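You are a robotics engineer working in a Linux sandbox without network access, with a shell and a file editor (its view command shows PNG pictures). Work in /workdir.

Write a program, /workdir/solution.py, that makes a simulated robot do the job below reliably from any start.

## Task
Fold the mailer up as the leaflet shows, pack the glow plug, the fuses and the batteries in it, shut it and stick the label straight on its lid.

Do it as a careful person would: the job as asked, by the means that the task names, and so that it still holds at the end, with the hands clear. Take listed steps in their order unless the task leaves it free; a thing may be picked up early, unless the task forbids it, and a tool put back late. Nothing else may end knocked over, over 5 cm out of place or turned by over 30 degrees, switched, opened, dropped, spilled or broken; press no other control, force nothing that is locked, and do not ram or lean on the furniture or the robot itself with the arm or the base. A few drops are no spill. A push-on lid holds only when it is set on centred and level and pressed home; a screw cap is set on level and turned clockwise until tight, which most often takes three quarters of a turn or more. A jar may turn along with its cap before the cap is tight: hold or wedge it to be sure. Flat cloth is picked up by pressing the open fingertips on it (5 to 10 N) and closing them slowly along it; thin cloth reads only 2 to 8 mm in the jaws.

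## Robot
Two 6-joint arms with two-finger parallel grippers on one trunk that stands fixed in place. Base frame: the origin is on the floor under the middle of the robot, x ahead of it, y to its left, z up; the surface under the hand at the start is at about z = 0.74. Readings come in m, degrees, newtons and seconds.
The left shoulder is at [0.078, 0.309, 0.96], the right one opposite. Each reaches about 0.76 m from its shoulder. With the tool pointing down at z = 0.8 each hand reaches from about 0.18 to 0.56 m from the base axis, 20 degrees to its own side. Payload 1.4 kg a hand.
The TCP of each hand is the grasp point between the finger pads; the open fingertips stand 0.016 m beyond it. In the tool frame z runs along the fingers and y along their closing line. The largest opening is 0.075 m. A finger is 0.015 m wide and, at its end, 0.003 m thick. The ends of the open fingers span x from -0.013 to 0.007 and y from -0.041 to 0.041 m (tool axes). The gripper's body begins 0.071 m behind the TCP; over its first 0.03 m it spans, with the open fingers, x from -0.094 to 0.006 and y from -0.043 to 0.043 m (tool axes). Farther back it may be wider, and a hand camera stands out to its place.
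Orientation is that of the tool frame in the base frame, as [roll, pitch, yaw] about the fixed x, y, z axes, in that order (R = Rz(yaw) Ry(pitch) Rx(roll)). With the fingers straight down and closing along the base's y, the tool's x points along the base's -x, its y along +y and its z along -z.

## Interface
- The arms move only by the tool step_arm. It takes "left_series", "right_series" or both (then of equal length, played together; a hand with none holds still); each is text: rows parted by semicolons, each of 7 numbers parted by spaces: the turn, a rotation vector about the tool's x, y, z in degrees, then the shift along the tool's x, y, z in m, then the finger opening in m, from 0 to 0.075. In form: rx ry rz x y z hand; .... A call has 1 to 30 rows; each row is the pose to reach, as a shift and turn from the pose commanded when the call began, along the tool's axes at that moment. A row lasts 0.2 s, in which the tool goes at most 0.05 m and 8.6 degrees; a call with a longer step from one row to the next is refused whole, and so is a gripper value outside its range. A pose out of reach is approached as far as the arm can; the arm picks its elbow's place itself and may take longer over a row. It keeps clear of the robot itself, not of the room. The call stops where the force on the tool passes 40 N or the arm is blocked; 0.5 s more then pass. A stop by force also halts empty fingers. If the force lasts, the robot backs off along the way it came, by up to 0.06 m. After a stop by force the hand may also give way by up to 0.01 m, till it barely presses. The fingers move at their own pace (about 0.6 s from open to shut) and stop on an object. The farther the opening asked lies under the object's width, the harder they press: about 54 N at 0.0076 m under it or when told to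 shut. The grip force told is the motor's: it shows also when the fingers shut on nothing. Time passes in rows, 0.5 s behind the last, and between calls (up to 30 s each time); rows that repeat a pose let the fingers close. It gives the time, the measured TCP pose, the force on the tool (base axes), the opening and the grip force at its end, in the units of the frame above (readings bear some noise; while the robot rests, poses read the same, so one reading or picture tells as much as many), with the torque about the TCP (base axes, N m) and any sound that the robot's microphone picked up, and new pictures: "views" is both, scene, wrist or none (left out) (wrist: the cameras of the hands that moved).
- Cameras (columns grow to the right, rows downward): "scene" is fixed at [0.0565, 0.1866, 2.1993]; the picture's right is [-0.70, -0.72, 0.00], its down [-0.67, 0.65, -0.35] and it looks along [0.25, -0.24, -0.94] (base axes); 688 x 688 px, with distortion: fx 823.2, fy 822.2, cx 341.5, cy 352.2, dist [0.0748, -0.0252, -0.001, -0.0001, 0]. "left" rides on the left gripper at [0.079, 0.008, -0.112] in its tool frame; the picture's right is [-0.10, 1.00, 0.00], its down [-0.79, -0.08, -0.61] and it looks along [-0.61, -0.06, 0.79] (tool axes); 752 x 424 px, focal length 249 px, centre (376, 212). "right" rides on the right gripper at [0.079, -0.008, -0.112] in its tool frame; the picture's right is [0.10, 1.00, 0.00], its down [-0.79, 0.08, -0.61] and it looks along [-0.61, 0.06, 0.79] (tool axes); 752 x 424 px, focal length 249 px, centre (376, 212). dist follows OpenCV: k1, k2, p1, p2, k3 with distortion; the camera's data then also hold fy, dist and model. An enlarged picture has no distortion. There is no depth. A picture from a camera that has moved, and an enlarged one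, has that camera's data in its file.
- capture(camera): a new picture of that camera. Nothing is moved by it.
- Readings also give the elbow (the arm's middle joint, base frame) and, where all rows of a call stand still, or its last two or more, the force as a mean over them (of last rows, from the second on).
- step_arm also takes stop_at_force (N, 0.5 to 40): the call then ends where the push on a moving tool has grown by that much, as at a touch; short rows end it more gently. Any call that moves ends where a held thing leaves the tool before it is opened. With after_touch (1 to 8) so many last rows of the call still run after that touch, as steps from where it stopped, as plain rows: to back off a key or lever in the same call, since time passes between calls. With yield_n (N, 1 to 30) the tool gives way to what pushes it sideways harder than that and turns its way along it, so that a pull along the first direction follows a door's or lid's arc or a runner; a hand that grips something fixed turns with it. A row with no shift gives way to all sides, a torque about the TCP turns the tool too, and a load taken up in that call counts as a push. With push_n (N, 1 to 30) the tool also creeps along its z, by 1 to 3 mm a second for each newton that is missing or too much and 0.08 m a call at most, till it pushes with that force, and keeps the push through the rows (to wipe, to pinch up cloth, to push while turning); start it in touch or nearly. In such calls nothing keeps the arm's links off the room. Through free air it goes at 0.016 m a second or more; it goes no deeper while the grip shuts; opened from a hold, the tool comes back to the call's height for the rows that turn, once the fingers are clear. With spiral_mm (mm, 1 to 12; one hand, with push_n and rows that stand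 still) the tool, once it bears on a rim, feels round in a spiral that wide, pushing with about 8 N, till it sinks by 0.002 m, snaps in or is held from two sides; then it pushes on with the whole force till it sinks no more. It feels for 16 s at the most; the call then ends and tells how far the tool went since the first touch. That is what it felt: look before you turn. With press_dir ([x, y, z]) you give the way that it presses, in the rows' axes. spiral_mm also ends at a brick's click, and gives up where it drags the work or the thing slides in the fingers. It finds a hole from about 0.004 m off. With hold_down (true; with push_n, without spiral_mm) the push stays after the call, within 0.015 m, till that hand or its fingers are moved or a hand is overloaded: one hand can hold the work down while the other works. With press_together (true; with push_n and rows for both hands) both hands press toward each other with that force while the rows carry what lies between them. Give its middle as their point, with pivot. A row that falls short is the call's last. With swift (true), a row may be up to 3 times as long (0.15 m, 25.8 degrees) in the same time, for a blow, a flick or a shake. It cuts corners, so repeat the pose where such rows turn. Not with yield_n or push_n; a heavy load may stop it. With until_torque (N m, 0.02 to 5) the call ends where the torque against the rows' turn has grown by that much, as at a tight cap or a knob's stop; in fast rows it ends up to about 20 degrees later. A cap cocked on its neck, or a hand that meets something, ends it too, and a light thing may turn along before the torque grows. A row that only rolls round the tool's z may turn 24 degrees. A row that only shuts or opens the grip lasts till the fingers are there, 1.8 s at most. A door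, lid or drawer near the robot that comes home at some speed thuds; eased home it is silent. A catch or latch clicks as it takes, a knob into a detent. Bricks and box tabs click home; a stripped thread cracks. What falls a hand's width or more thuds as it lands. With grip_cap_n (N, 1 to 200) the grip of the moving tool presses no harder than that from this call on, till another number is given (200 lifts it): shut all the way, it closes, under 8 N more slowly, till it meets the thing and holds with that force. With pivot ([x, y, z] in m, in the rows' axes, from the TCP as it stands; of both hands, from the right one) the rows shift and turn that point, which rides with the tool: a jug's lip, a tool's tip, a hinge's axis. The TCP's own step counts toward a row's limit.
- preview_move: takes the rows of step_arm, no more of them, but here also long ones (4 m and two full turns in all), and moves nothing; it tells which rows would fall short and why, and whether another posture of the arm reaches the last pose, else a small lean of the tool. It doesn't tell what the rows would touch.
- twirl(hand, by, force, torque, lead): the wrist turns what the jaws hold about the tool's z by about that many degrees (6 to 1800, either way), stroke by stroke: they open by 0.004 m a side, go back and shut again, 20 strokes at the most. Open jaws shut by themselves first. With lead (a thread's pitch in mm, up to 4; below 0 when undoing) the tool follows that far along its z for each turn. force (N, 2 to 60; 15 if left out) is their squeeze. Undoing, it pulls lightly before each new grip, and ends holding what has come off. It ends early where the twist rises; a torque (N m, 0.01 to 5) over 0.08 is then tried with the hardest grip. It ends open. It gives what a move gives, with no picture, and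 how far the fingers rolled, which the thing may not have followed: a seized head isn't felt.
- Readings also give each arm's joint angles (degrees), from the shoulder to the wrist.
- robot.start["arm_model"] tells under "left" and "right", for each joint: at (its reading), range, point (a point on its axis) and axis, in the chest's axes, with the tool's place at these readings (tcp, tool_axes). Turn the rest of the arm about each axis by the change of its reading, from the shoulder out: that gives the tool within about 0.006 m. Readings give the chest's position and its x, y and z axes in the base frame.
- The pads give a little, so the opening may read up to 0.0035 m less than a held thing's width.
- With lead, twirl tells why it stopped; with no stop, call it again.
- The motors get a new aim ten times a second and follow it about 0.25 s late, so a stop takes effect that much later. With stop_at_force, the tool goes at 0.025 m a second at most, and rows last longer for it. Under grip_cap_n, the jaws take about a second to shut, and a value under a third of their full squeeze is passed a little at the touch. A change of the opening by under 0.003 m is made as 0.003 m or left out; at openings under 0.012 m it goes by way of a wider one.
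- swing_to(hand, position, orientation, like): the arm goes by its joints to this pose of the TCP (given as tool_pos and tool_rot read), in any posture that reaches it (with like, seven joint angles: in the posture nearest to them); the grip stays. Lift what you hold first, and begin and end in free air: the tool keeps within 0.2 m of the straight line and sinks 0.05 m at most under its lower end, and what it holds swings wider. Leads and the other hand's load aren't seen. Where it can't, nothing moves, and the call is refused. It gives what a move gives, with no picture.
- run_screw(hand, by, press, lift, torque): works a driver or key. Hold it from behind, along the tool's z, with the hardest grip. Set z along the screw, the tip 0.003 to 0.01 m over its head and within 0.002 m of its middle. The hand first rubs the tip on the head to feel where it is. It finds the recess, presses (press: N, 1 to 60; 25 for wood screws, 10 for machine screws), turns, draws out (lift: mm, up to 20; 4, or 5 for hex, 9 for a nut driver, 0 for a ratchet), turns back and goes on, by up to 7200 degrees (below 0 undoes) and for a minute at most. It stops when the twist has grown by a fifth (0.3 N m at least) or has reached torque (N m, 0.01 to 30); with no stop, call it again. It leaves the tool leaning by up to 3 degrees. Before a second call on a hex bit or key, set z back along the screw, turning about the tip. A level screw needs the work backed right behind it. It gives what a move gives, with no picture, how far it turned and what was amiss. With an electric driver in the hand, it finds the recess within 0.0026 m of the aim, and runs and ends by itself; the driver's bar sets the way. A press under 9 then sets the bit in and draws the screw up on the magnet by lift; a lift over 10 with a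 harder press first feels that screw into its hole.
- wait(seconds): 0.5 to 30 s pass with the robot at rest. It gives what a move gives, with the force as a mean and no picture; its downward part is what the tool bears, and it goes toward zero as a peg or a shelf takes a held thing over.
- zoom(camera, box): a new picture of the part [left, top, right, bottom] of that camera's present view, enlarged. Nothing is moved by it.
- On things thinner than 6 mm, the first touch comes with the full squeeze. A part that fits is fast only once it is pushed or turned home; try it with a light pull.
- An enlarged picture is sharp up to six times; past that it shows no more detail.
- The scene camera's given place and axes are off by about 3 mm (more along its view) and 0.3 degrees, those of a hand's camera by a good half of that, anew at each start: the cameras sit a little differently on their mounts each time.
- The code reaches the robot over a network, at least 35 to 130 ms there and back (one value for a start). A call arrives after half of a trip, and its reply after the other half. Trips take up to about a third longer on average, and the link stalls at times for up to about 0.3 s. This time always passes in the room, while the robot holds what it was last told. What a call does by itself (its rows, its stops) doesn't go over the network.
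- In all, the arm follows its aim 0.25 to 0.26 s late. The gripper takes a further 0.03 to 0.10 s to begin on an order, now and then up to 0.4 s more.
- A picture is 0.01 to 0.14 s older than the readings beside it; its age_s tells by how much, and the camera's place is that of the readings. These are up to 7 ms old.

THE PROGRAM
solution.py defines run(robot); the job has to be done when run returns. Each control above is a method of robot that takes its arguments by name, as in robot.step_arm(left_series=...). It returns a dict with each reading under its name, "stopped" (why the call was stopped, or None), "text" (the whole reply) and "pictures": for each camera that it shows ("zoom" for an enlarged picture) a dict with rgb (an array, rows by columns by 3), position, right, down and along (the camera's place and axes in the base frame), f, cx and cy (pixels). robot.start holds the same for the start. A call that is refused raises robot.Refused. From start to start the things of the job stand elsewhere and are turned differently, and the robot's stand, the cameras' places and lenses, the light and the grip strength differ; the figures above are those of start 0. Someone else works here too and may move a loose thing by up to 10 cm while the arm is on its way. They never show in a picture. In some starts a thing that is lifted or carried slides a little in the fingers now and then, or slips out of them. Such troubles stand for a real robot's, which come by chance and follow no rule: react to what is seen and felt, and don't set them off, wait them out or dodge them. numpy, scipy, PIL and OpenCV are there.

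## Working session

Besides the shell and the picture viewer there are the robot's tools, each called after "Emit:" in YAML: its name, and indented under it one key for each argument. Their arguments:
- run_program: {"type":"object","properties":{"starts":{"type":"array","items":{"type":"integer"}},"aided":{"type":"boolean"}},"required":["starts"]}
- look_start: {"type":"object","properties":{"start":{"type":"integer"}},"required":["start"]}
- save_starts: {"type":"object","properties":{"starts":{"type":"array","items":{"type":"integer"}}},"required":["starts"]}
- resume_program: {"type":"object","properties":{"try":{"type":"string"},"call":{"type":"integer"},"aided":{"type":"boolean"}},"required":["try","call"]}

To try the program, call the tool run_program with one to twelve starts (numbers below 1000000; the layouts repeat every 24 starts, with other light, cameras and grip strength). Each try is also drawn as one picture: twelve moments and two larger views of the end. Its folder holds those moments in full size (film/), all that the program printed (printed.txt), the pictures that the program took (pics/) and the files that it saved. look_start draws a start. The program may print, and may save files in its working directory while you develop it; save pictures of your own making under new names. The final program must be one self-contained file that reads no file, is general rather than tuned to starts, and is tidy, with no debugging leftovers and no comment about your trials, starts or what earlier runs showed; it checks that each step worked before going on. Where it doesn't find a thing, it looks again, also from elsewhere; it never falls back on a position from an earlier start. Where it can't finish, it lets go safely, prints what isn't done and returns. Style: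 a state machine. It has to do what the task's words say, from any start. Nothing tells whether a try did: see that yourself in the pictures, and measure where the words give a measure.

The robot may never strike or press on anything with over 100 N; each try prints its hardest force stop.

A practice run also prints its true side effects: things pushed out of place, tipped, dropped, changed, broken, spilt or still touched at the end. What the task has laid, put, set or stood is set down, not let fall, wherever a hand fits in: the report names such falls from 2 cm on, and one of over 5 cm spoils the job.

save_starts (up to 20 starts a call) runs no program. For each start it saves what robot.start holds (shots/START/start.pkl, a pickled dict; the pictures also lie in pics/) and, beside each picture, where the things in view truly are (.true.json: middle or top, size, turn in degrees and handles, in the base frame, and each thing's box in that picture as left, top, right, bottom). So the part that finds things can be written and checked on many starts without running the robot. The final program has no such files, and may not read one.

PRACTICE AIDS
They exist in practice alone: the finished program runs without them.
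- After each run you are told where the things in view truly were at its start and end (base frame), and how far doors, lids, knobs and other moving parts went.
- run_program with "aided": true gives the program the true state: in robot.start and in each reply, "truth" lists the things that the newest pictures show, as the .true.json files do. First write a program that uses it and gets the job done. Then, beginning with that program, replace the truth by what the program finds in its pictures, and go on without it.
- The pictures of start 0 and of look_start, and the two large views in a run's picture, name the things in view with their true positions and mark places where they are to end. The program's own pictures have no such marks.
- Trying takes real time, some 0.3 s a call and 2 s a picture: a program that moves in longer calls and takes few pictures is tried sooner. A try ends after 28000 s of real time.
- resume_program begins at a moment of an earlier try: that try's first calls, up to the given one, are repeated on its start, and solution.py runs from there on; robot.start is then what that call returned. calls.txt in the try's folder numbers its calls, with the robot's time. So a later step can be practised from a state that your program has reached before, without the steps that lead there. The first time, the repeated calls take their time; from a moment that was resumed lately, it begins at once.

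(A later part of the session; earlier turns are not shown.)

View /workdir/dev/a.png

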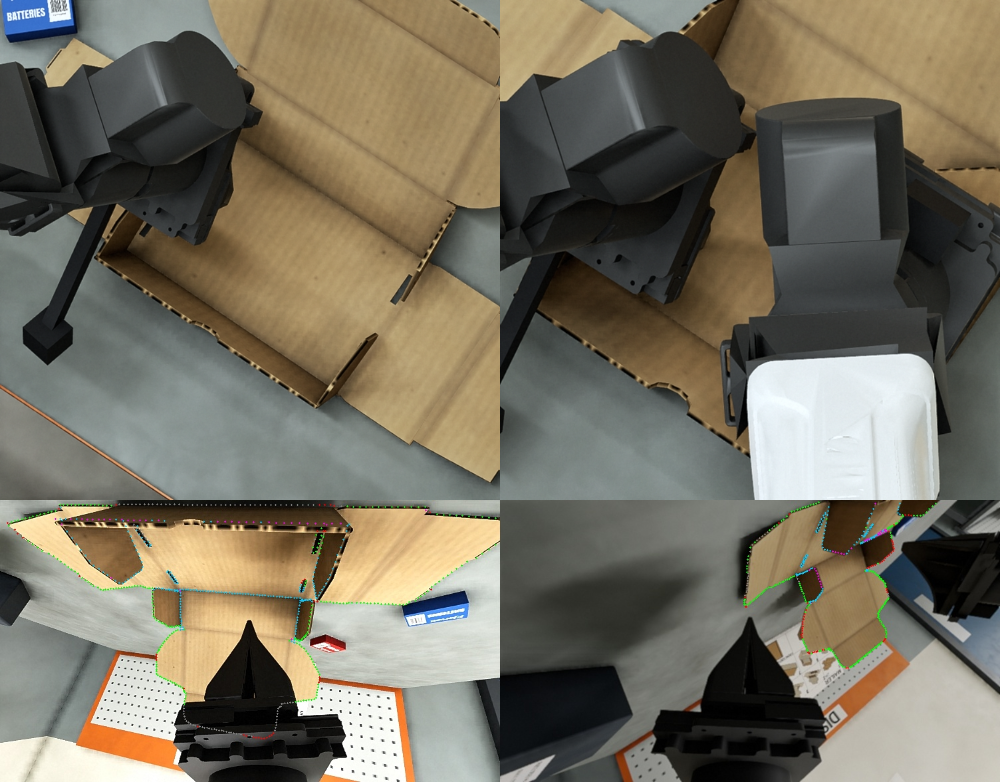

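```bash
cd /workdir; ls; wc -l src/* dev/*.py
```

```text
dev
pics
runs
shots
solution.py
src
start0
   117 src/00_geom.py
   240 src/10_arm.py
    99 src/20_model.py
   265 src/30_vision.py
   356 src/40_skills.py
   101 src/60_job.py
    17 dev/an3.py
    14 dev/an4.py
    38 dev/an6.py
    21 dev/chk.py
    30 dev/dry.py
    11 dev/e1.py
    15 dev/e2.py
    22 dev/e3.py
    10 dev/e4.py
    27 dev/e5.py
    24 dev/e6.py
    56 dev/e7.py
    55 dev/e8.py
    12 dev/k.py
   130 dev/lib.py
    12 dev/mk.py
    10 dev/mont.py
    23 dev/off.py
   133 dev/over.py
    14 dev/rect.py
    10 dev/rmap.py
    16 dev/sheet.py
     8 dev/t1.py
     9 dev/t10.py
    15 dev/t11.py
    18 dev/t2.py
    34 dev/t3.py
    12 dev/t4.py
     9 dev/t5.py
    10 dev/t6.py
     8 dev/t7.py
     7 dev/t8.py
    11 dev/t9.py
   123 dev/vis.py
    11 dev/vt.py
    30 dev/x1.py
    28 dev/x2.py
    14 dev/x3.py
  2225 total
```

```bash
cd /workdir; cat src/00_geom.py src/10_arm.py
```

```text
"""Folds a roll-end mailer, packs three cartons in it, shuts it and labels it.

Lengths are in millimetres, angles in degrees and forces in newtons; heights count from the table top.
The mailer's frame has its origin under the middle of the base, +y towards the lid and +x to the right.
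A hand's pose is that of the middle of its fingertips, with the tool's axes.
"""
import cv2
import numpy as np
from scipy.ndimage import map_coordinates
from scipy.spatial.transform import Rotation

TABLE_Z = 740.0
UP = np.array([0.0, 0.0, 1.0])
HANDS = ('left', 'right')


class Trouble(Exception):
    """A step did not go as it should."""


# ---------------------------------------------------------------- geometry

def sin(a):
    return np.sin(np.radians(a))


def cos(a):
    return np.cos(np.radians(a))


def wrap(a, period=360):
    return (a + period / 2) % period - period / 2


def unit(v):
    return np.asarray(v, float) / np.linalg.norm(v)


def heading(a):
    return np.array([cos(a), sin(a), 0.0])


def bearing(v):
    return np.degrees(np.arctan2(v[1], v[0]))


def turn(v):
    """Rotation matrix of a rotation vector."""
    return cv2.Rodrigues(np.radians(np.asarray(v, float)))[0]


def turn_of(R):
    return np.degrees(Rotation.from_matrix(R).as_rotvec())


def pose(p=(0, 0, 0), R=None):
    T = np.eye(4)
    T[:3, 3] = p
    if R is not None:
        T[:3, :3] = R
    return T


def flat_pose(x, y, yaw):
    return pose([x, y, 0], turn(UP * yaw))


def inv(T):
    return pose(-T[:3, :3].T @ T[:3, 3], T[:3, :3].T)


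def apply(T, X):
    return np.asarray(X, float) @ T[:3, :3].T + T[:3, 3]


def shifted(T, v):
    return pose(T[:3, 3] + v, T[:3, :3])


def blend(A, B, t):
    return pose(A[:3, 3] + (B[:3, 3] - A[:3, 3]) * t, A[:3, :3] @ turn(turn_of(A[:3, :3].T @ B[:3, :3]) * t))


def gap(A, B):
    """Distance and angle between two poses."""
    return np.linalg.norm(A[:3, 3] - B[:3, 3]), np.linalg.norm(turn_of(A[:3, :3].T @ B[:3, :3]))


def rigid(axes):
    u, _, v = np.linalg.svd(np.array(axes, float).T)
    return u @ v


def attitude(camera, *leans):
    """Fingers down and the camera at a bearing; then the hand's top leans, by (bearing, angle) in turn."""
    R = np.column_stack([heading(camera), heading(camera - 90), -UP])
    for towards, angle in leans:
        R = turn(heading(towards + 90) * angle) @ R
    return R


def rectangle(x0, x1, y0, y1):
    return np.array([(x0, y0), (x1, y0), (x1, y1), (x0, y1)], float)


def outside(outline, X):
    """How far points lie outside a convex, anticlockwise outline (negative: inside)."""
    edge = np.roll(outline, -1, 0) - outline
    normal = np.c_[edge[:, 1], -edge[:, 0]] / np.linalg.norm(edge, axis=1)[:, None]
    return (X[..., :2] @ normal.T - (outline * normal).sum(1)).max(-1)


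def slope(f, x, h=0.05):
    """Jacobian by differences."""
    y = f(x)
    return np.array([(f(x + h * e) - y) / h for e in np.eye(len(x))]).T


# ---------------------------------------------------------------- arms

JOINTS = [0, 1, 3, 4, 5, 6]
TIP = pose([1, 0, 16])                                            # the fingertips, seen from the TCP
SERVO_GIVE = np.degrees(1 / np.array([80, 80, 80, 13, 13, 10.0]))   # degrees per N m
GEAR_GIVE = np.array([0.08, 0.065, 0.065, 0.2, 0.2, 0.2])         # the part that the readings miss
FRICTION = np.array([0.45, 1.1, 0.85, 0.65, 0.65, 0.65])          # how far a joint trails its command
SAG = np.array([0, -0.14, -0.03, 0, 0, 0])
NO_FORCE = np.zeros(3)


def finger_points(opening=0.0):
    """Points on the two fingers, in the hand's frame."""
    points = []
    for z in np.arange(0, -72, -1.5):
        back = np.interp(z, [-71, -51, 0], [-96, -56, -6])
        thick = np.interp(z, [-76, -26, -16, 0], [25, 8, 6, 3])
        points += [(x, s * (opening / 2 + t), z) for x in np.linspace(back, 6, 5) for t in (0, thick) for s in (1, -1)]
    return np.array(points)


SHUT_FINGERS = finger_points()
HAND_POINTS = np.vstack([
    SHUT_FINGERS[::7],
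    [(x, y, z) for x in np.linspace(-95, 5, 8) for y in np.linspace(-46, 46, 7) for z in (-87, -106)],      # body
    [(30 * cos(a) - 45, 30 * sin(a), -z) for a in range(0, 360, 45) for z in range(120, 241, 20)],         # motor
    [(x, y, z) for x in range(0, 101, 20) for y in (-22, 0, 22) for z in (-124, -150)]])                   # camera


def standing(R, x, y, z=0.0, opening=0.0):
    """The pose in which the lowest point of the fingers is at height z."""
    return pose([x, y, z - (finger_points(opening)[:20] @ R[2]).min()], R)


class Arm:
    """Kinematics of one arm, what it was last told, and where it truly is."""

    def __init__(self, name, start):
        model = start['arm_model'][name]
        chest = np.array(start['chest position']) * 1000 - UP * TABLE_Z
        self.name = name
        self.side = 1 if name == 'left' else -1
        self.zero = np.array(model['at'])[JOINTS]
        self.low, self.high = np.array(model['range'])[JOINTS].T
        self.points = np.array(model['point'])[JOINTS] * 1000 + chest
        self.axes = np.array([unit(a) for a in np.array(model['axis'])[JOINTS]])
        self.end = pose(np.array(model['tcp']) * 1000 + chest, rigid(model['tool_axes'])) @ TIP
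        self.offset = np.zeros(6)       # true joint angles less their readings
        self.trim = np.zeros(6)         # added to the command to take out what is left of the friction
        self.sense = np.zeros(6)        # the way each joint last moved
        self.force = NO_FORCE
        self.read(start)
        self.opening = self.width
        self.resign()

    def read(self, reply):
        R = Rotation.from_euler('xyz', reply[self.name + '_tool_rot'], degrees=True).as_matrix()
        self.reading = pose(np.array(reply[self.name + '_tool_pos']) * 1000 - UP * TABLE_Z, R) @ TIP
        self.angles = self.solve(self.reading, np.array(reply[self.name + '_joint angles'])[JOINTS])[0]
        self.width = reply[self.name + '_gripper_width'] * 1000
        self.felt = np.array(reply[self.name + '_contact_force'])

    def resign(self):
        """After a stop the robot holds the pose that it reads."""
        self.command, self.force, self.trim = self.reading, NO_FORCE, np.zeros(6)
        self.aim = self.angles + self.offset

    def forward(self, q, jacobian=False):
        T, points, axes = np.eye(4), [], []
        for point, axis, angle in zip(self.points, self.axes, q - self.zero):
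            points.append(apply(T, point))
            axes.append(T[:3, :3] @ axis)
            R = turn(axis * angle)
            T = T @ pose(point - R @ point, R)
        T = T @ self.end
        if not jacobian:
            return T
        return T, np.vstack([np.radians(np.cross(axes, T[:3, 3] - points).T), np.transpose(axes)])

    def solve(self, T, q):
        """Joint angles for a pose, from a guess, and by how much they miss it."""
        weight = np.array([1, 1, 1, 3, 3, 3.0])
        for _ in range(40):
            F, J = self.forward(q, True)
            error = np.r_[T[:3, 3] - F[:3, 3], turn_of(T[:3, :3] @ F[:3, :3].T)] * weight
            if np.abs(error).max() < 0.02:
                break
            J = J * weight[:, None]
            step = J.T @ np.linalg.solve(J @ J.T + 0.03 * np.eye(6), error)
            last, q = q, np.clip(q + step * min(1, 25 / np.abs(step).max()), self.low, self.high)
            if np.abs(q - last).max() < 1e-3:
                break
        return q, np.linalg.norm(error)

    def posture(self, T):
        """Joint angles for a pose anywhere, or None if it is out of reach."""
        swing = bearing(T[:3, 3] - self.points[0])
        roll = wrap(swing + 180 - bearing(T[:3, 0]))
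        q, miss = self.solve(T, np.array([-self.side * swing, 45, 75, 50, 90, -self.side * np.clip(roll, -110, 110)]))
        return q if miss < 1 and (q > self.low + 2).all() and (q < self.high - 2).all() else None

    def torques(self, q, force):
        return np.degrees(self.forward(q, True)[1][:3].T @ force) / 1000

    def true_pose(self, offset=None):
        offset = self.offset if offset is None else offset
        return self.forward(self.angles + offset - GEAR_GIVE * self.torques(self.angles, self.force))

    def order(self, q, force):
        """The pose to command so that the joints come to q while the fingertips push with this force."""
        self.sense = np.clip(self.sense + (q - self.aim) / 0.05, -1, 1)
        self.trim = self.trim * np.exp(-np.abs(q - self.aim).max() / 20)
        self.aim, self.force = q, force
        lead = FRICTION * self.sense + SAG + self.trim + (SERVO_GIVE + GEAR_GIVE) * self.torques(q, force)
        return self.forward(np.clip(q - self.offset + lead, self.low, self.high))


class Path:
    """Rows of one hand: joint angles, the force to push with and the opening."""

    def __init__(self, arm):
        self.arm, self.rows = arm, []
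        self.q, self.force, self.opening = arm.aim, arm.force, arm.opening

    @property
    def pose(self):
        return self.arm.forward(self.q)

    def add(self, q, force):
        self.q, self.force = q, force
        self.rows.append((q, force, self.opening))

    def to(self, T, force=NO_FORCE, step=30, rows=1):
        """In a straight line."""
        A, before = self.pose, self.force
        distance, angle = gap(A, T)
        n = int(max(rows, np.ceil(distance / step), np.ceil(angle / 7)))
        for t in np.arange(1, n + 1) / n:
            q, miss = self.arm.solve(blend(A, T, t), self.q)
            if miss > 12:
                raise Trouble('the %s hand cannot reach its place' % self.arm.name)
            self.add(q, before + (force - before) * t)
        return self

    def by(self, v, **options):
        return self.to(shifted(self.pose, v), **options)

    def swing(self, T):
        """By the joints, through free air."""
        start, goal = self.q, self.arm.posture(T)
        if goal is None:
            raise Trouble('the %s hand cannot reach its place' % self.arm.name)
        distance, angle = gap(self.pose, T)
        n = int(max(1, np.ceil(distance / 38), np.ceil(angle / 7), np.ceil(np.abs(goal - start).max() / 9)))
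        for t in np.arange(1, n + 1) / n:
            self.add(start + (goal - start) * t, NO_FORCE)
        return self

    def grip(self, opening):
        self.opening = opening
        return self

    def dwell(self, rows=1):
        for _ in range(rows):
            self.add(self.q, self.force)
        return self


class Rig:
    """The robot: plays paths and takes pictures."""

    def __init__(self, robot):
        self.robot = robot
        self.arms = {name: Arm(name, robot.start) for name in HANDS}
        self.heard = ''

    def take(self, reply):
        for arm in self.arms.values():
            if arm.name + '_tool_pos' in reply:
                arm.read(reply)
        self.heard += reply.get('text', '')
        return reply

    def play(self, *paths, **options):
        """Plays the paths together. Raises Trouble if the robot stops on the way."""
        n = max(len(p.rows) for p in paths)
        arms = [p.dwell(n - len(p.rows)).arm for p in paths]
        rows, last = [], [arm.command for arm in arms]
        for i in range(n):
            goal = [p.arm.order(*p.rows[i][:2]) for p in paths]
            parts = max(int(max(d / 44, a / 8)) + 1 for d, a in map(gap, last, goal))
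            for t in np.arange(1, parts + 1) / parts:
                rows.append([(blend(A, B, t), p.rows[i][2]) for A, B, p in zip(last, goal, paths)])
            last = goal
        for first in range(0, len(rows), 30):
            chunk = rows[first:first + 30]
            series = {arm.name + '_series': '; '.join(self.row_text(arm, *row[k]) for row in chunk)
                      for k, arm in enumerate(arms)}
            reply = self.take(self.robot.step_arm(**series, **options))
            for arm, (T, opening) in zip(arms, chunk[-1]):
                arm.command, arm.opening = T, opening
            if reply['stopped']:
                for arm in arms:
                    arm.resign()
                raise Trouble(reply['stopped'])

    @staticmethod
    def row_text(arm, T, opening):
        D = TIP @ inv(arm.command) @ T @ inv(TIP)
        return ' '.join('%.5f' % v for v in np.r_[turn_of(D[:3, :3]), D[:3, 3] / 1000, opening / 1000])

    def swing_to(self, arm, T):
        """Moves a hand to a pose by the robot's own means, which also tells what it is commanded to."""
        tool = T @ inv(TIP)
        self.take(self.robot.swing_to(
            hand=arm.name, position=((tool[:3, 3] + UP * TABLE_Z) / 1000).tolist(),
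            orientation=Rotation.from_matrix(tool[:3, :3]).as_euler('xyz', degrees=True).tolist(),
            like=np.insert(arm.posture(T), 2, 0).tolist()))
        arm.resign()
        arm.command = T

    def settle(self, arm, T, within=1.5, tries=3):
        """Brings a free hand that is near a pose onto it."""
        for _ in range(tries):
            if gap(arm.true_pose(), T)[0] <= within:
                break
            goal = arm.solve(T, arm.aim)[0]
            lag = arm.aim - (arm.angles + arm.offset)
            arm.trim = np.clip(arm.trim + 0.8 * lag, -1.5, 1.5)
            path = Path(arm)
            path.add(goal, NO_FORCE)
            self.play(path)

    def wait(self, seconds):
        self.take(self.robot.wait(seconds=seconds))

    def picture(self, camera):
        return Picture(self.take(self.robot.capture(camera=camera))['pictures'][camera], camera)
```

```bash
cd /workdir; cat src/20_model.py src/40_skills.py
```

```text
# ---------------------------------------------------------------- the mailer's shape

HALF = 1.4      # half the thickness of the card


def quarter(x, y, r, first):
    return [(x + r * cos(a), y + r * sin(a)) for a in first + np.linspace(0, 90, 5)]


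def cut_pattern():
    """For each panel: its parent, a point on its crease, the way away from the crease, and its outline."""
    flap = [(-77.7, 224.3), (77.7, 224.3)] + quarter(55.7, 255, 22, 0) + quarter(-55.7, 255, 22, 90)
    ear = [(90, 60), (138.5, 60), (142.5, 64), (142.5, 97), (118, 111), (90, 113)]
    wing = [(82, 117), (95, 120.3), (105, 127.3), (115, 139), (131.5, 163.5), (131.5, 201), (82, 218)]
    inner = [(158, -54), (214.7, -51), (214.7, 51), (158, 54)]
    panels = {'base': (None, (0, 0), (0, 1), rectangle(-93.2, 93.2, -56.6, 56.6)),
              'front': ('base', (0, -56.6), (0, -1), rectangle(-90, 90, -114.8, -56.6)),
              'back': ('base', (0, 56.6), (0, 1), rectangle(-90, 90, 56.6, 114.8)),
              'lid': ('back', (0, 114.8), (0, 1), rectangle(-82, 82, 114.8, 224.3)),
              'flap': ('lid', (0, 224.3), (0, 1), flap)}
    for s, side in ((1, 'right '), (-1, 'left ')):
        def mirrored(outline, t=1):
            return (np.array(outline) * (s, t))[::s * t]
        panels[side + 'front ear'] = ('front', (s * 90, 0), (s, 0), mirrored(ear, -1))
        panels[side + 'back ear'] = ('back', (s * 90, 0), (s, 0), mirrored(ear))
        panels[side + 'outer'] = ('base', (s * 93.2, 0), (s, 0), mirrored(rectangle(93.2, 151.2, -58.2, 58.2)))
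        panels[side + 'top'] = (side + 'outer', (s * 151.2, 0), (s, 0), mirrored(rectangle(151.2, 158, -55, 55)))
        panels[side + 'inner'] = (side + 'top', (s * 158, 0), (s, 0), mirrored(inner))
        panels[side + 'wing'] = ('lid', (s * 82, 0), (s, 0), mirrored(wing))
    return ({n: p[0] for n, p in panels.items()}, {n: np.r_[p[1], 0.0] for n, p in panels.items()},
            {n: np.r_[p[2], 0.0] for n, p in panels.items()}, {n: np.array(p[3], float) for n, p in panels.items()})


PARENT, CREASE, AWAY, OUTLINE = cut_pattern()
PANELS = list(PARENT)
SLOTS = [rectangle(x - 2.2, x + 2.2, y - 12, y + 12) for x in (-86.2, 86.2) for y in (-30, 30)]


def panel_frames(angles):
    """Where each panel's flat coordinates lie in the mailer's frame at these crease angles."""
    frames = {'base': pose(UP * HALF)}
    for name in PANELS[1:]:
        away = AWAY[name]
        R = turn(np.array([away[1], -away[0], 0]) * angles[name])
        frames[name] = frames[PARENT[name]] @ pose(CREASE[name] - R @ CREASE[name], R)
    return frames


def edge_samples(spacing=4):
    """Points along all cut edges and creases: panel number, place, tangent, outward normal, is a crease."""
    samples = []
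    loops = [(name, OUTLINE[name], 1) for name in PANELS] + [('base', slot, -1) for slot in SLOTS]
    for name, outline, sign in loops:
        joined = [other for other in PANELS if PARENT[other] == name or PARENT[name] == other]
        for a, b in zip(outline, np.roll(outline, -1, 0)):
            along = unit(b - a)
            out = sign * np.array([along[1], -along[0]])
            n = max(1, int(np.linalg.norm(b - a) / spacing))
            for p in a + np.outer((np.arange(n) + 0.5) / n, b - a):
                notch = name == 'front' and abs(p[0]) < 12 and p[1] < -114
                tab = name.endswith('inner') and abs(p[0]) > 214 and 18 < abs(p[1]) < 42
                beyond = [other for other in joined if outside(OUTLINE[other], p + out / 2) < 0]
                if not notch and beyond in ([], [PARENT[name]]):
                    samples.append([PANELS.index(name), *(p + out * 3 * tab), 0, *along, 0, *out, 0, len(beyond)])
    samples = np.array(samples)
    return samples[:, 0].astype(int), samples[:, 1:4], samples[:, 4:7], samples[:, 7:10], samples[:, 10] > 0


EDGE_PANEL, EDGE_POINT, EDGE_TANGENT, EDGE_OUT, EDGE_IS_CREASE = edge_samples()


def card_met(frames, eye, X, skip=None):
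    """For rays from the eye through points X: how far along (1 at X) each first meets card, and which panel."""
    depth, which = np.full(len(X), np.inf), np.full(len(X), -1)
    for i, name in enumerate(PANELS):
        back = inv(frames[name])
        origin = apply(back, eye)
        rays = apply(back, X) - origin
        t = (np.sign(origin[2]) * HALF - origin[2]) / np.where(abs(rays[:, 2]) < 1e-9, 1e-9, rays[:, 2])
        spot = origin + t[:, None] * rays
        met = (t > 0) & (t < depth) & (outside(OUTLINE[name], spot) < 0)
        if name == 'base':
            met &= outside(SLOTS[-1], abs(spot)) > 0
        if skip is not None:
            met &= skip != i
        depth[met], which[met] = t[met], i
    return depth, which



def card_distance(angles, X):
    """How near points in the mailer's frame come to the card."""
    nearest = np.inf
    for name, F in panel_frames(angles).items():
        Y = apply(inv(F), X)
        Y = Y[abs(Y[:, 2]) < 40]
        nearest = min(nearest, np.hypot(np.maximum(outside(OUTLINE[name], Y), 0), Y[:, 2]).min(initial=40))
    return nearest


# ---------------------------------------------------------------- where fingers meet the card

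CARD = 2 * HALF
ELASTIC = 16    # a crease bent by less than this springs back all the way
KEPT = 0.55     # the share of a deep bend that stays


def on_edge(panel, angles, x, R, overlap):
    """Shut fingers that bear on a panel's free edge from outside and reach past it by the overlap."""
    F, away = panel_frames(angles)[panel], AWAY[panel]
    edge = away * (OUTLINE[panel] @ away[:2]).max() + abs(np.cross(away, UP)) * x
    along, normal = F[:3, :3] @ away, F[:3, 2]
    inward = -R[:, 1] * np.sign(R[:, 1] @ away)
    face = unit(np.cross(np.cross(away, UP), inward))
    face = unit(face * -np.sign(face @ R[:, 2]) + 0.17 * inward)
    tip = apply(F, edge - UP * HALF) - overlap * (face if face @ normal > 0 else along)
    return pose(tip - 3 * inward, R)


def on_face(panel, angles, spot, R):
    """Shut fingers that bear on a panel's outer face, with their tips behind a spot on it."""
    F = panel_frames(angles)[panel]
    points = SHUT_FINGERS @ R.T @ F[:3, :3] + [*spot, 0]
    depth = points[outside(OUTLINE[panel], points) < 0, 2].max() + HALF
    return pose(apply(F, [*spot, -depth]), R)


class Bend:
    """The way of a hand that bends a crease.

    place(angles) gives the hand's pose. panel is the one that it pushes: across, and inward to its crease.
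    give tells how far other creases yield meanwhile.
    """

    def __init__(self, angles, crease, panel, place, push, inward=0.0, give=None):
        self.rest, self.crease, self.panel, self.place = dict(angles), crease, panel, place
        self.push, self.inward, self.give = push, inward, give or {}
        self.start = angles[crease]
        self.shift, self.outward, self.easing = np.zeros(3), 0.0, (45, 75)

    def load(self, angle):
        return np.clip((angle - self.start) / ELASTIC, 0, 1)

    def angles(self, angle):
        given = {name: self.rest[name] + give * self.load(angle) for name, give in self.give.items()}
        return {**self.rest, **given, self.crease: angle}

    def pose(self, angle):
        return shifted(self.place(self.angles(angle)), self.shift)

    def opening(self, angle):
        return 0

    def directions(self, angle):
        """Along the pushed panel, away from its crease, and across it."""
        F = panel_frames(self.angles(angle))[self.panel]
        return F[:3, :3] @ AWAY[self.panel], F[:3, 2]

    def aside(self, angle):
        """The level direction in which the fingers come off the card."""
        along, across = self.directions(angle)
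        upright_crease = self.panel.endswith(('ear', 'wing'))
        return unit(-across * [1, 1, 0]) if upright_crease else AWAY[self.panel]

    def force(self, angle):
        along, across = self.directions(angle)
        return across * self.push * self.load(angle) + along * (self.outward - np.interp(angle, self.easing, [self.inward, 0]))

    def left_at(self, angle):
        """The angle that the crease keeps after it was bent to this one."""
        return max(self.start, KEPT * angle - np.interp(angle, [20, 130], [8, 0]))


def room_under(panel, angles, R):
    """How far fingers can reach past a panel's edge before they meet the table."""
    return max(0, on_edge(panel, angles, 0, R, 0)[2, 3] - standing(R, 0, 0)[2, 3])


def edge_bend(angles, crease, panel, x, R, overlap, push, inward, give=None):
    """A bend by a free edge, with as much of the overlap as there is room for."""
    overlap = min(overlap, room_under(panel, angles, R) / -R[2, 2])
    return Bend(angles, crease, panel, lambda bent: on_edge(panel, bent, x, R, overlap), push, inward, give)


def leaning(forward, outward, sign):
    """With the lid away from the robot: a hand that leans back from the lid, and out to the side of that sign."""
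    return attitude(-90, (-90, forward), (90 - 90 * sign, outward))


def ear_bend(angles, ear):
    sign = AWAY[ear][0]

    def place(bent):
        angle = bent[ear]
        if 'front' in ear:
            R = leaning(np.interp(angle, [0, 150], [5, 25]), np.interp(angle, [0, 150], [20, 10]), sign)
            return on_face(ear, bent, (sign * 128, -84), R)
        R = leaning(np.interp(angle, [15, 85, 150], [0, 38, 45]), np.interp(angle, [70, 150], [45, 12]), sign)
        return on_face(ear, bent, (sign * 125, 80), R)

    return Bend(angles, ear, ear, place, 1.8)


def hook_bend(angles, sign):
    """Pulls the back wall over towards the robot by the top of the flap."""
    def place(bent):
        return on_face('flap', bent, (sign * 45, 252), leaning(np.interp(bent['back'], [65, 125], [33, 0]), 0, sign))

    return Bend(angles, 'back', 'flap', place, 1.2, 0.3, {'lid': 12, 'flap': 3})


class Roll(Bend):
    """Raises a side wall and rolls its inner wall down: first with shut fingers, then between the two.

    Its angle is the outer wall's up to 90, and goes on with the turn of the inner wall.
    """

    def __init__(self, angles, side):
        super().__init__(angles, side + ' outer', side + ' inner', None, 1.7, 1.0)
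        self.top, self.sign = side + ' top', AWAY[self.panel][0]
        self.room = min(17, room_under(self.panel, angles, leaning(28, 37, self.sign)) / cos(27))

    def angles(self, angle):
        turned = max(self.rest[self.top] + self.rest[self.panel] + 15 * self.load(angle), angle - 90)
        top = min(turned * 0.65, 90)
        return {**self.rest, self.crease: min(angle, 90), self.top: top, self.panel: turned - top}

    def grasp(self, angle):
        """The hand's pose and opening."""
        lean = np.interp(angle, [170, 225, 255], [37, 10, 0])
        R = leaning(28, lean, self.sign)
        outward = R[:, 1] * np.sign(R[0, 1]) * self.sign
        upper = on_edge(self.panel, self.angles(angle), 0, R, np.interp(angle, [45, 90], [self.room, 17]))
        upper = shifted(upper, -outward * np.interp(angle, [150, 225], [0, 3]))
        opening = min(np.interp(angle, [95, 150], [0, 70]), (93.2 + HALF - self.sign * upper[0, 3]) / cos(lean))
        opening = max(opening, 0 if angle < 180 else 14)
        return shifted(upper, outward * opening / 2), opening

    def pose(self, angle):
        return self.grasp(angle)[0]

    def opening(self, angle):
        return self.grasp(angle)[1]

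    def force(self, angle):
        wall = -AWAY[self.panel] * np.interp(angle, [150, 200, 270], [0, 4, 2])
        return super().force(angle) * np.interp(angle, [225, 260], [1, 0]) + wall


# ---------------------------------------------------------------- skills

HOLD = 24       # the force with which a hand holds the mailer down


class Worker:
    """The movements that the job is made of. Poses are given in the mailer's frame."""

    def __init__(self, robot):
        self.rig = Rig(robot)
        self.left, self.right = self.rig.arms['left'], self.rig.arms['right']
        self.mailer = Tracker(self.rig)
        self.angles = self.mailer.angles

    def at(self, T):
        return self.mailer.M @ T

    def way(self, v):
        return self.mailer.M[:3, :3] @ v

    def where(self, arm):
        return inv(self.mailer.M) @ arm.true_pose()

    @staticmethod
    def up(arm, height):
        """The path on which a hand eases off and rises to a height."""
        path = Path(arm).by(NO_FORCE, rows=1 + int(np.linalg.norm(arm.force) > 8))
        rise = height - path.pose[2, 3]
        return path.by(UP * rise) if rise > 3 else path

    def clearance(self, poses):
        """How near a hand in these poses comes to the mailer or to the robot's own shelf."""
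        X = np.vstack([apply(T, HAND_POINTS) for T in poses])
        shelf = np.maximum(X[:, 0] - 150, X[:, 2] - 170).min()
        return min(shelf, card_distance(self.angles, apply(inv(self.mailer.M), X)))

    def route(self, arm, T, height=80):
        """A path that rises to a height and goes on to a pose of the base frame, by a detour where it must."""
        start = self.up(arm, height).pose
        enough = min(22, self.clearance([start, T]) - 3)
        detours = [np.zeros(3), UP * 70, self.way([0, -110, 0]), np.array([-70, 0, 30]), np.array([-110, 0, 90])]
        ways = [(shifted(start, a), shifted(T, b)) for a in detours for b in detours]
        paths = []
        for A, B in sorted(ways, key=lambda w: gap(start, w[0])[0] + gap(*w)[0] + gap(w[1], T)[0]):
            path = self.up(arm, height).grip(0)
            first = len(path.rows) - 1
            if arm.posture(A) is not None and arm.posture(B) is not None:
                for step in (A, B, T):
                    if max(gap(path.pose, step)) > 1:
                        path.swing(step)
                paths.append((self.clearance([arm.forward(row[0]) for row in path.rows[first:]]), path))
                if paths[-1][0] >= enough:
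                    break
        if not paths:
            raise Trouble('the %s hand cannot reach its place' % arm.name)
        return max(paths, key=lambda entry: entry[0])[1]

    def park(self, arm):
        """The path to a place at the hand's own side, from which its camera overlooks the table."""
        return self.route(arm, pose([290, 290 * arm.side, 190], attitude(130 * arm.side, (150 * arm.side, 12))))

    def look(self):
        """Checks the mailer's place and creases with the hands' cameras, and seeks it if it is elsewhere."""
        pictures = [self.rig.picture(name) for name in HANDS]
        if self.mailer.observe(*pictures):
            return
        known = self.mailer.x[Tracker.PLACE].copy()
        for picture in pictures + [self.rig.picture('scene')]:
            self.mailer.place(*self.mailer.search(picture, known, 120, 60), 8, 3)
            if self.mailer.observe(*pictures):
                return
        self.mailer.place(*known)
        raise Trouble('the mailer is not to be seen')

    def approach(self, height, *goals):
        """Takes hands to this height above their places and looks; again if the mailer has been moved."""
        for _ in range(3):
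            before = self.mailer.M
            self.rig.play(*[self.route(arm, self.at(shifted(T, UP * max(0, height - T[2, 3])))) for arm, T in goals])
            self.look()
            if max(gap(before, self.mailer.M)) < 15:
                return
        raise Trouble('the mailer does not lie still')

    def hold(self, arm, T, force, against=NO_FORCE):
        """A hand comes down on the card and presses."""
        T = self.at(T)
        self.rig.play(Path(arm).grip(0).to(shifted(T, UP * 10), rows=3).to(T, -UP * 3).to(T, self.way(against) - UP * force, rows=2))
        REP('hold', arm)

    def withdraw(self, height, *arms):
        self.rig.play(*[self.up(arm, height) for arm in arms])
        self.look()

    def touch(self, arm, bend, holder, held):
        """One hand holds the mailer down, and the other comes against the card where the bend begins."""
        touch, aside = bend.pose(bend.start), bend.aside(bend.start)
        beside = shifted(touch, aside * 12)
        above = shifted(beside, -touch[:3, 2] * 55)
        self.approach(80, (holder, held), (arm, above))
        self.hold(holder, held, min(HOLD, 8 * bend.push + bend.inward), aside * min(6, bend.inward))
        raised = touch[2, 3] - standing(touch[:3, :3], 0, 0)[2, 3]
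        down = -UP * np.interp(raised, [0, 3], [3.5 if bend.inward > 3 else 1, 0])
        path = Path(arm).grip(0).to(self.at(above)).to(self.at(blend(above, beside, 0.75))).to(self.at(beside), down, rows=2)
        self.rig.play(path.to(self.at(touch), down - self.way(aside) * bend.inward, rows=3).dwell())
        error = self.where(arm)[:3, 3] - touch[:3, 3]
        LOG('touch', bend.crease, error, 'F', self.mailer.M[:3, :3].T @ arm.felt)
        if bend.inward > 3:
            bend.shift = np.clip(error, -6, 6)

    def follow(self, arm, bend, start, goal):
        path = Path(arm)
        for angle in np.linspace(start, goal, int((goal - start) / 11) + 2)[1:]:
            path.grip(bend.opening(angle)).to(self.at(bend.pose(angle)), self.way(bend.force(angle)), 10 if bend.inward > 3 else 30)
        return path

    def stroke(self, arm, bend, goal):
        """Bends a crease towards the goal, harder while the fingers lag behind, and tells the angle reached."""
        angles = np.arange(bend.start, goal + 30)
        places = np.array([bend.pose(angle)[:3, 3] for angle in angles])
        marks = [bend.start] + [mark for mark in (60, 100, 125) if bend.start + 20 < mark < goal - 12] + [goal] * 4
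        for start, mark in zip(marks, marks[1:]):
            self.rig.play(self.follow(arm, bend, start, mark))
            here = self.where(arm)[:3, 3]
            misses = np.linalg.norm(places - here, axis=1)
            reached = angles[misses.argmin()]
            REP('   stroke %.0f/%.0f off %.0f push %.1f out %.1f' % (reached, mark, misses.min(), bend.push, bend.outward), arm)
            if misses.min() > 20 or reached > goal - 2 - bend.inward / 2:
                break
            along, across = bend.directions(reached)
            bend.push += np.clip(0.2 * (bend.pose(mark)[:3, 3] - here) @ across, -1, 2)
            if reached > 50:
                bend.outward += np.clip(0.2 * (places[misses.argmin()] - here) @ along, -1, 1.5)
        return reached

    def release(self, arm, bend, angle):
        """The fingers go back with the card until it stays, and get clear of it."""
        path, rest = Path(arm), bend.left_at(angle)
        for step in np.linspace(angle, rest, int((angle - rest) / 15) + 2)[1:]:
            path.to(self.at(bend.pose(step)))
        self.mailer.expect({bend.crease: rest}, UNSURE)
        self.mailer.expect({name: self.angles[name] + max(0, give - ELASTIC) for name, give in bend.give.items()}, 6)
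        self.rig.play(path.by(self.way(bend.aside(rest)) * 12).by(-path.pose[:3, 2] * 55))

    def fold(self, arm, bend, goal, holder, held):
        """Bends a crease past the angle at which it is to stay, lets it set, and looks at it."""
        self.touch(arm, bend, holder, held)
        reached = self.stroke(arm, bend, goal)
        if goal > 60:
            self.rig.wait(3)
            REP('   dwell', arm)
        self.release(arm, bend, reached)
        self.withdraw(90, arm, holder)

    def roll(self, arm, roll, holder, held):
        """Raises a side, rolls it in and squeezes the double wall until its tabs are in their slots."""
        self.touch(arm, roll, holder, held)
        DEV.trace = (2, 2)
        self.rig.play(self.follow(arm, roll, roll.start, 265))
        SNAP(120)
        self.rig.play(Path(arm).grip(0).dwell(4), grip_cap_n=25)
        REP('squeezed', arm)
        self.rig.play(Path(arm).grip(30).dwell(3), grip_cap_n=200)
        REP('opened', arm)
        self.mailer.expect({roll.crease: 90, roll.top: 90, roll.panel: 90}, 6)
        self.withdraw(100, arm, holder)

    def carry_plan(self, goal):
        """The hand, and its grip on the front wall, that can take the mailer farthest towards the goal."""
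        plans = []
        for arm in self.rig.arms.values():
            for camera in (0, 180):
                R = attitude(camera, (camera, 15), (-90, 90 - min(self.angles['front'], 90)))
                T = pose(apply(panel_frames(self.angles)['front'], [18 * cos(camera), -85, 0]), R)
                reached = [arm.posture(blend(self.mailer.M, goal, t) @ shifted(T, UP * z)) is not None
                           for t, z in [(0, 60)] + [(t, 0) for t in np.linspace(0, 1, 10)]]
                share = ((reached + [False]).index(False) - 2) / 9
                plans.append((share - 1e-4 * np.linalg.norm(self.at(T)[:3, 3] - arm.points[0]), share, arm, T))
        return max(plans, key=lambda plan: plan[0])[1:]

    def carry(self, goal):
        """Pinches the front wall and slides the mailer towards a goal."""
        share, arm, T = self.carry_plan(goal)
        if share <= 0:
            raise Trouble('the front wall is out of reach')
        other = self.left if arm is self.right else self.right
        self.rig.play(self.park(other))
        self.approach(90, (arm, T))
        self.rig.play(Path(arm).grip(30).to(self.at(shifted(T, -T[:3, 2] * 45)), rows=2).to(self.at(T), step=15))
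        self.rig.settle(arm, self.at(T), 2.5)
        self.rig.play(Path(arm).grip(0).dwell(3), grip_cap_n=20)
        REP('pinched', arm)
        if arm.width < 1:
            raise Trouble('the front wall was missed')
        T, start, path = self.where(arm), self.mailer.M, Path(arm)
        for t in np.linspace(0, share, 12)[1:]:
            path.to(blend(start, goal, t) @ T)
        self.rig.play(path.dwell())
        M = arm.true_pose() @ inv(T)
        self.mailer.place(*M[:2, 3], bearing(M[:3, 0]))
        REP('carried', arm)
        path = Path(arm).grip(30).dwell(3)
        self.rig.play(path.by(-path.pose[:3, 2] * 70), grip_cap_n=200)
        self.mailer.expect({'front': self.angles['front']}, 4)
        self.look()
```

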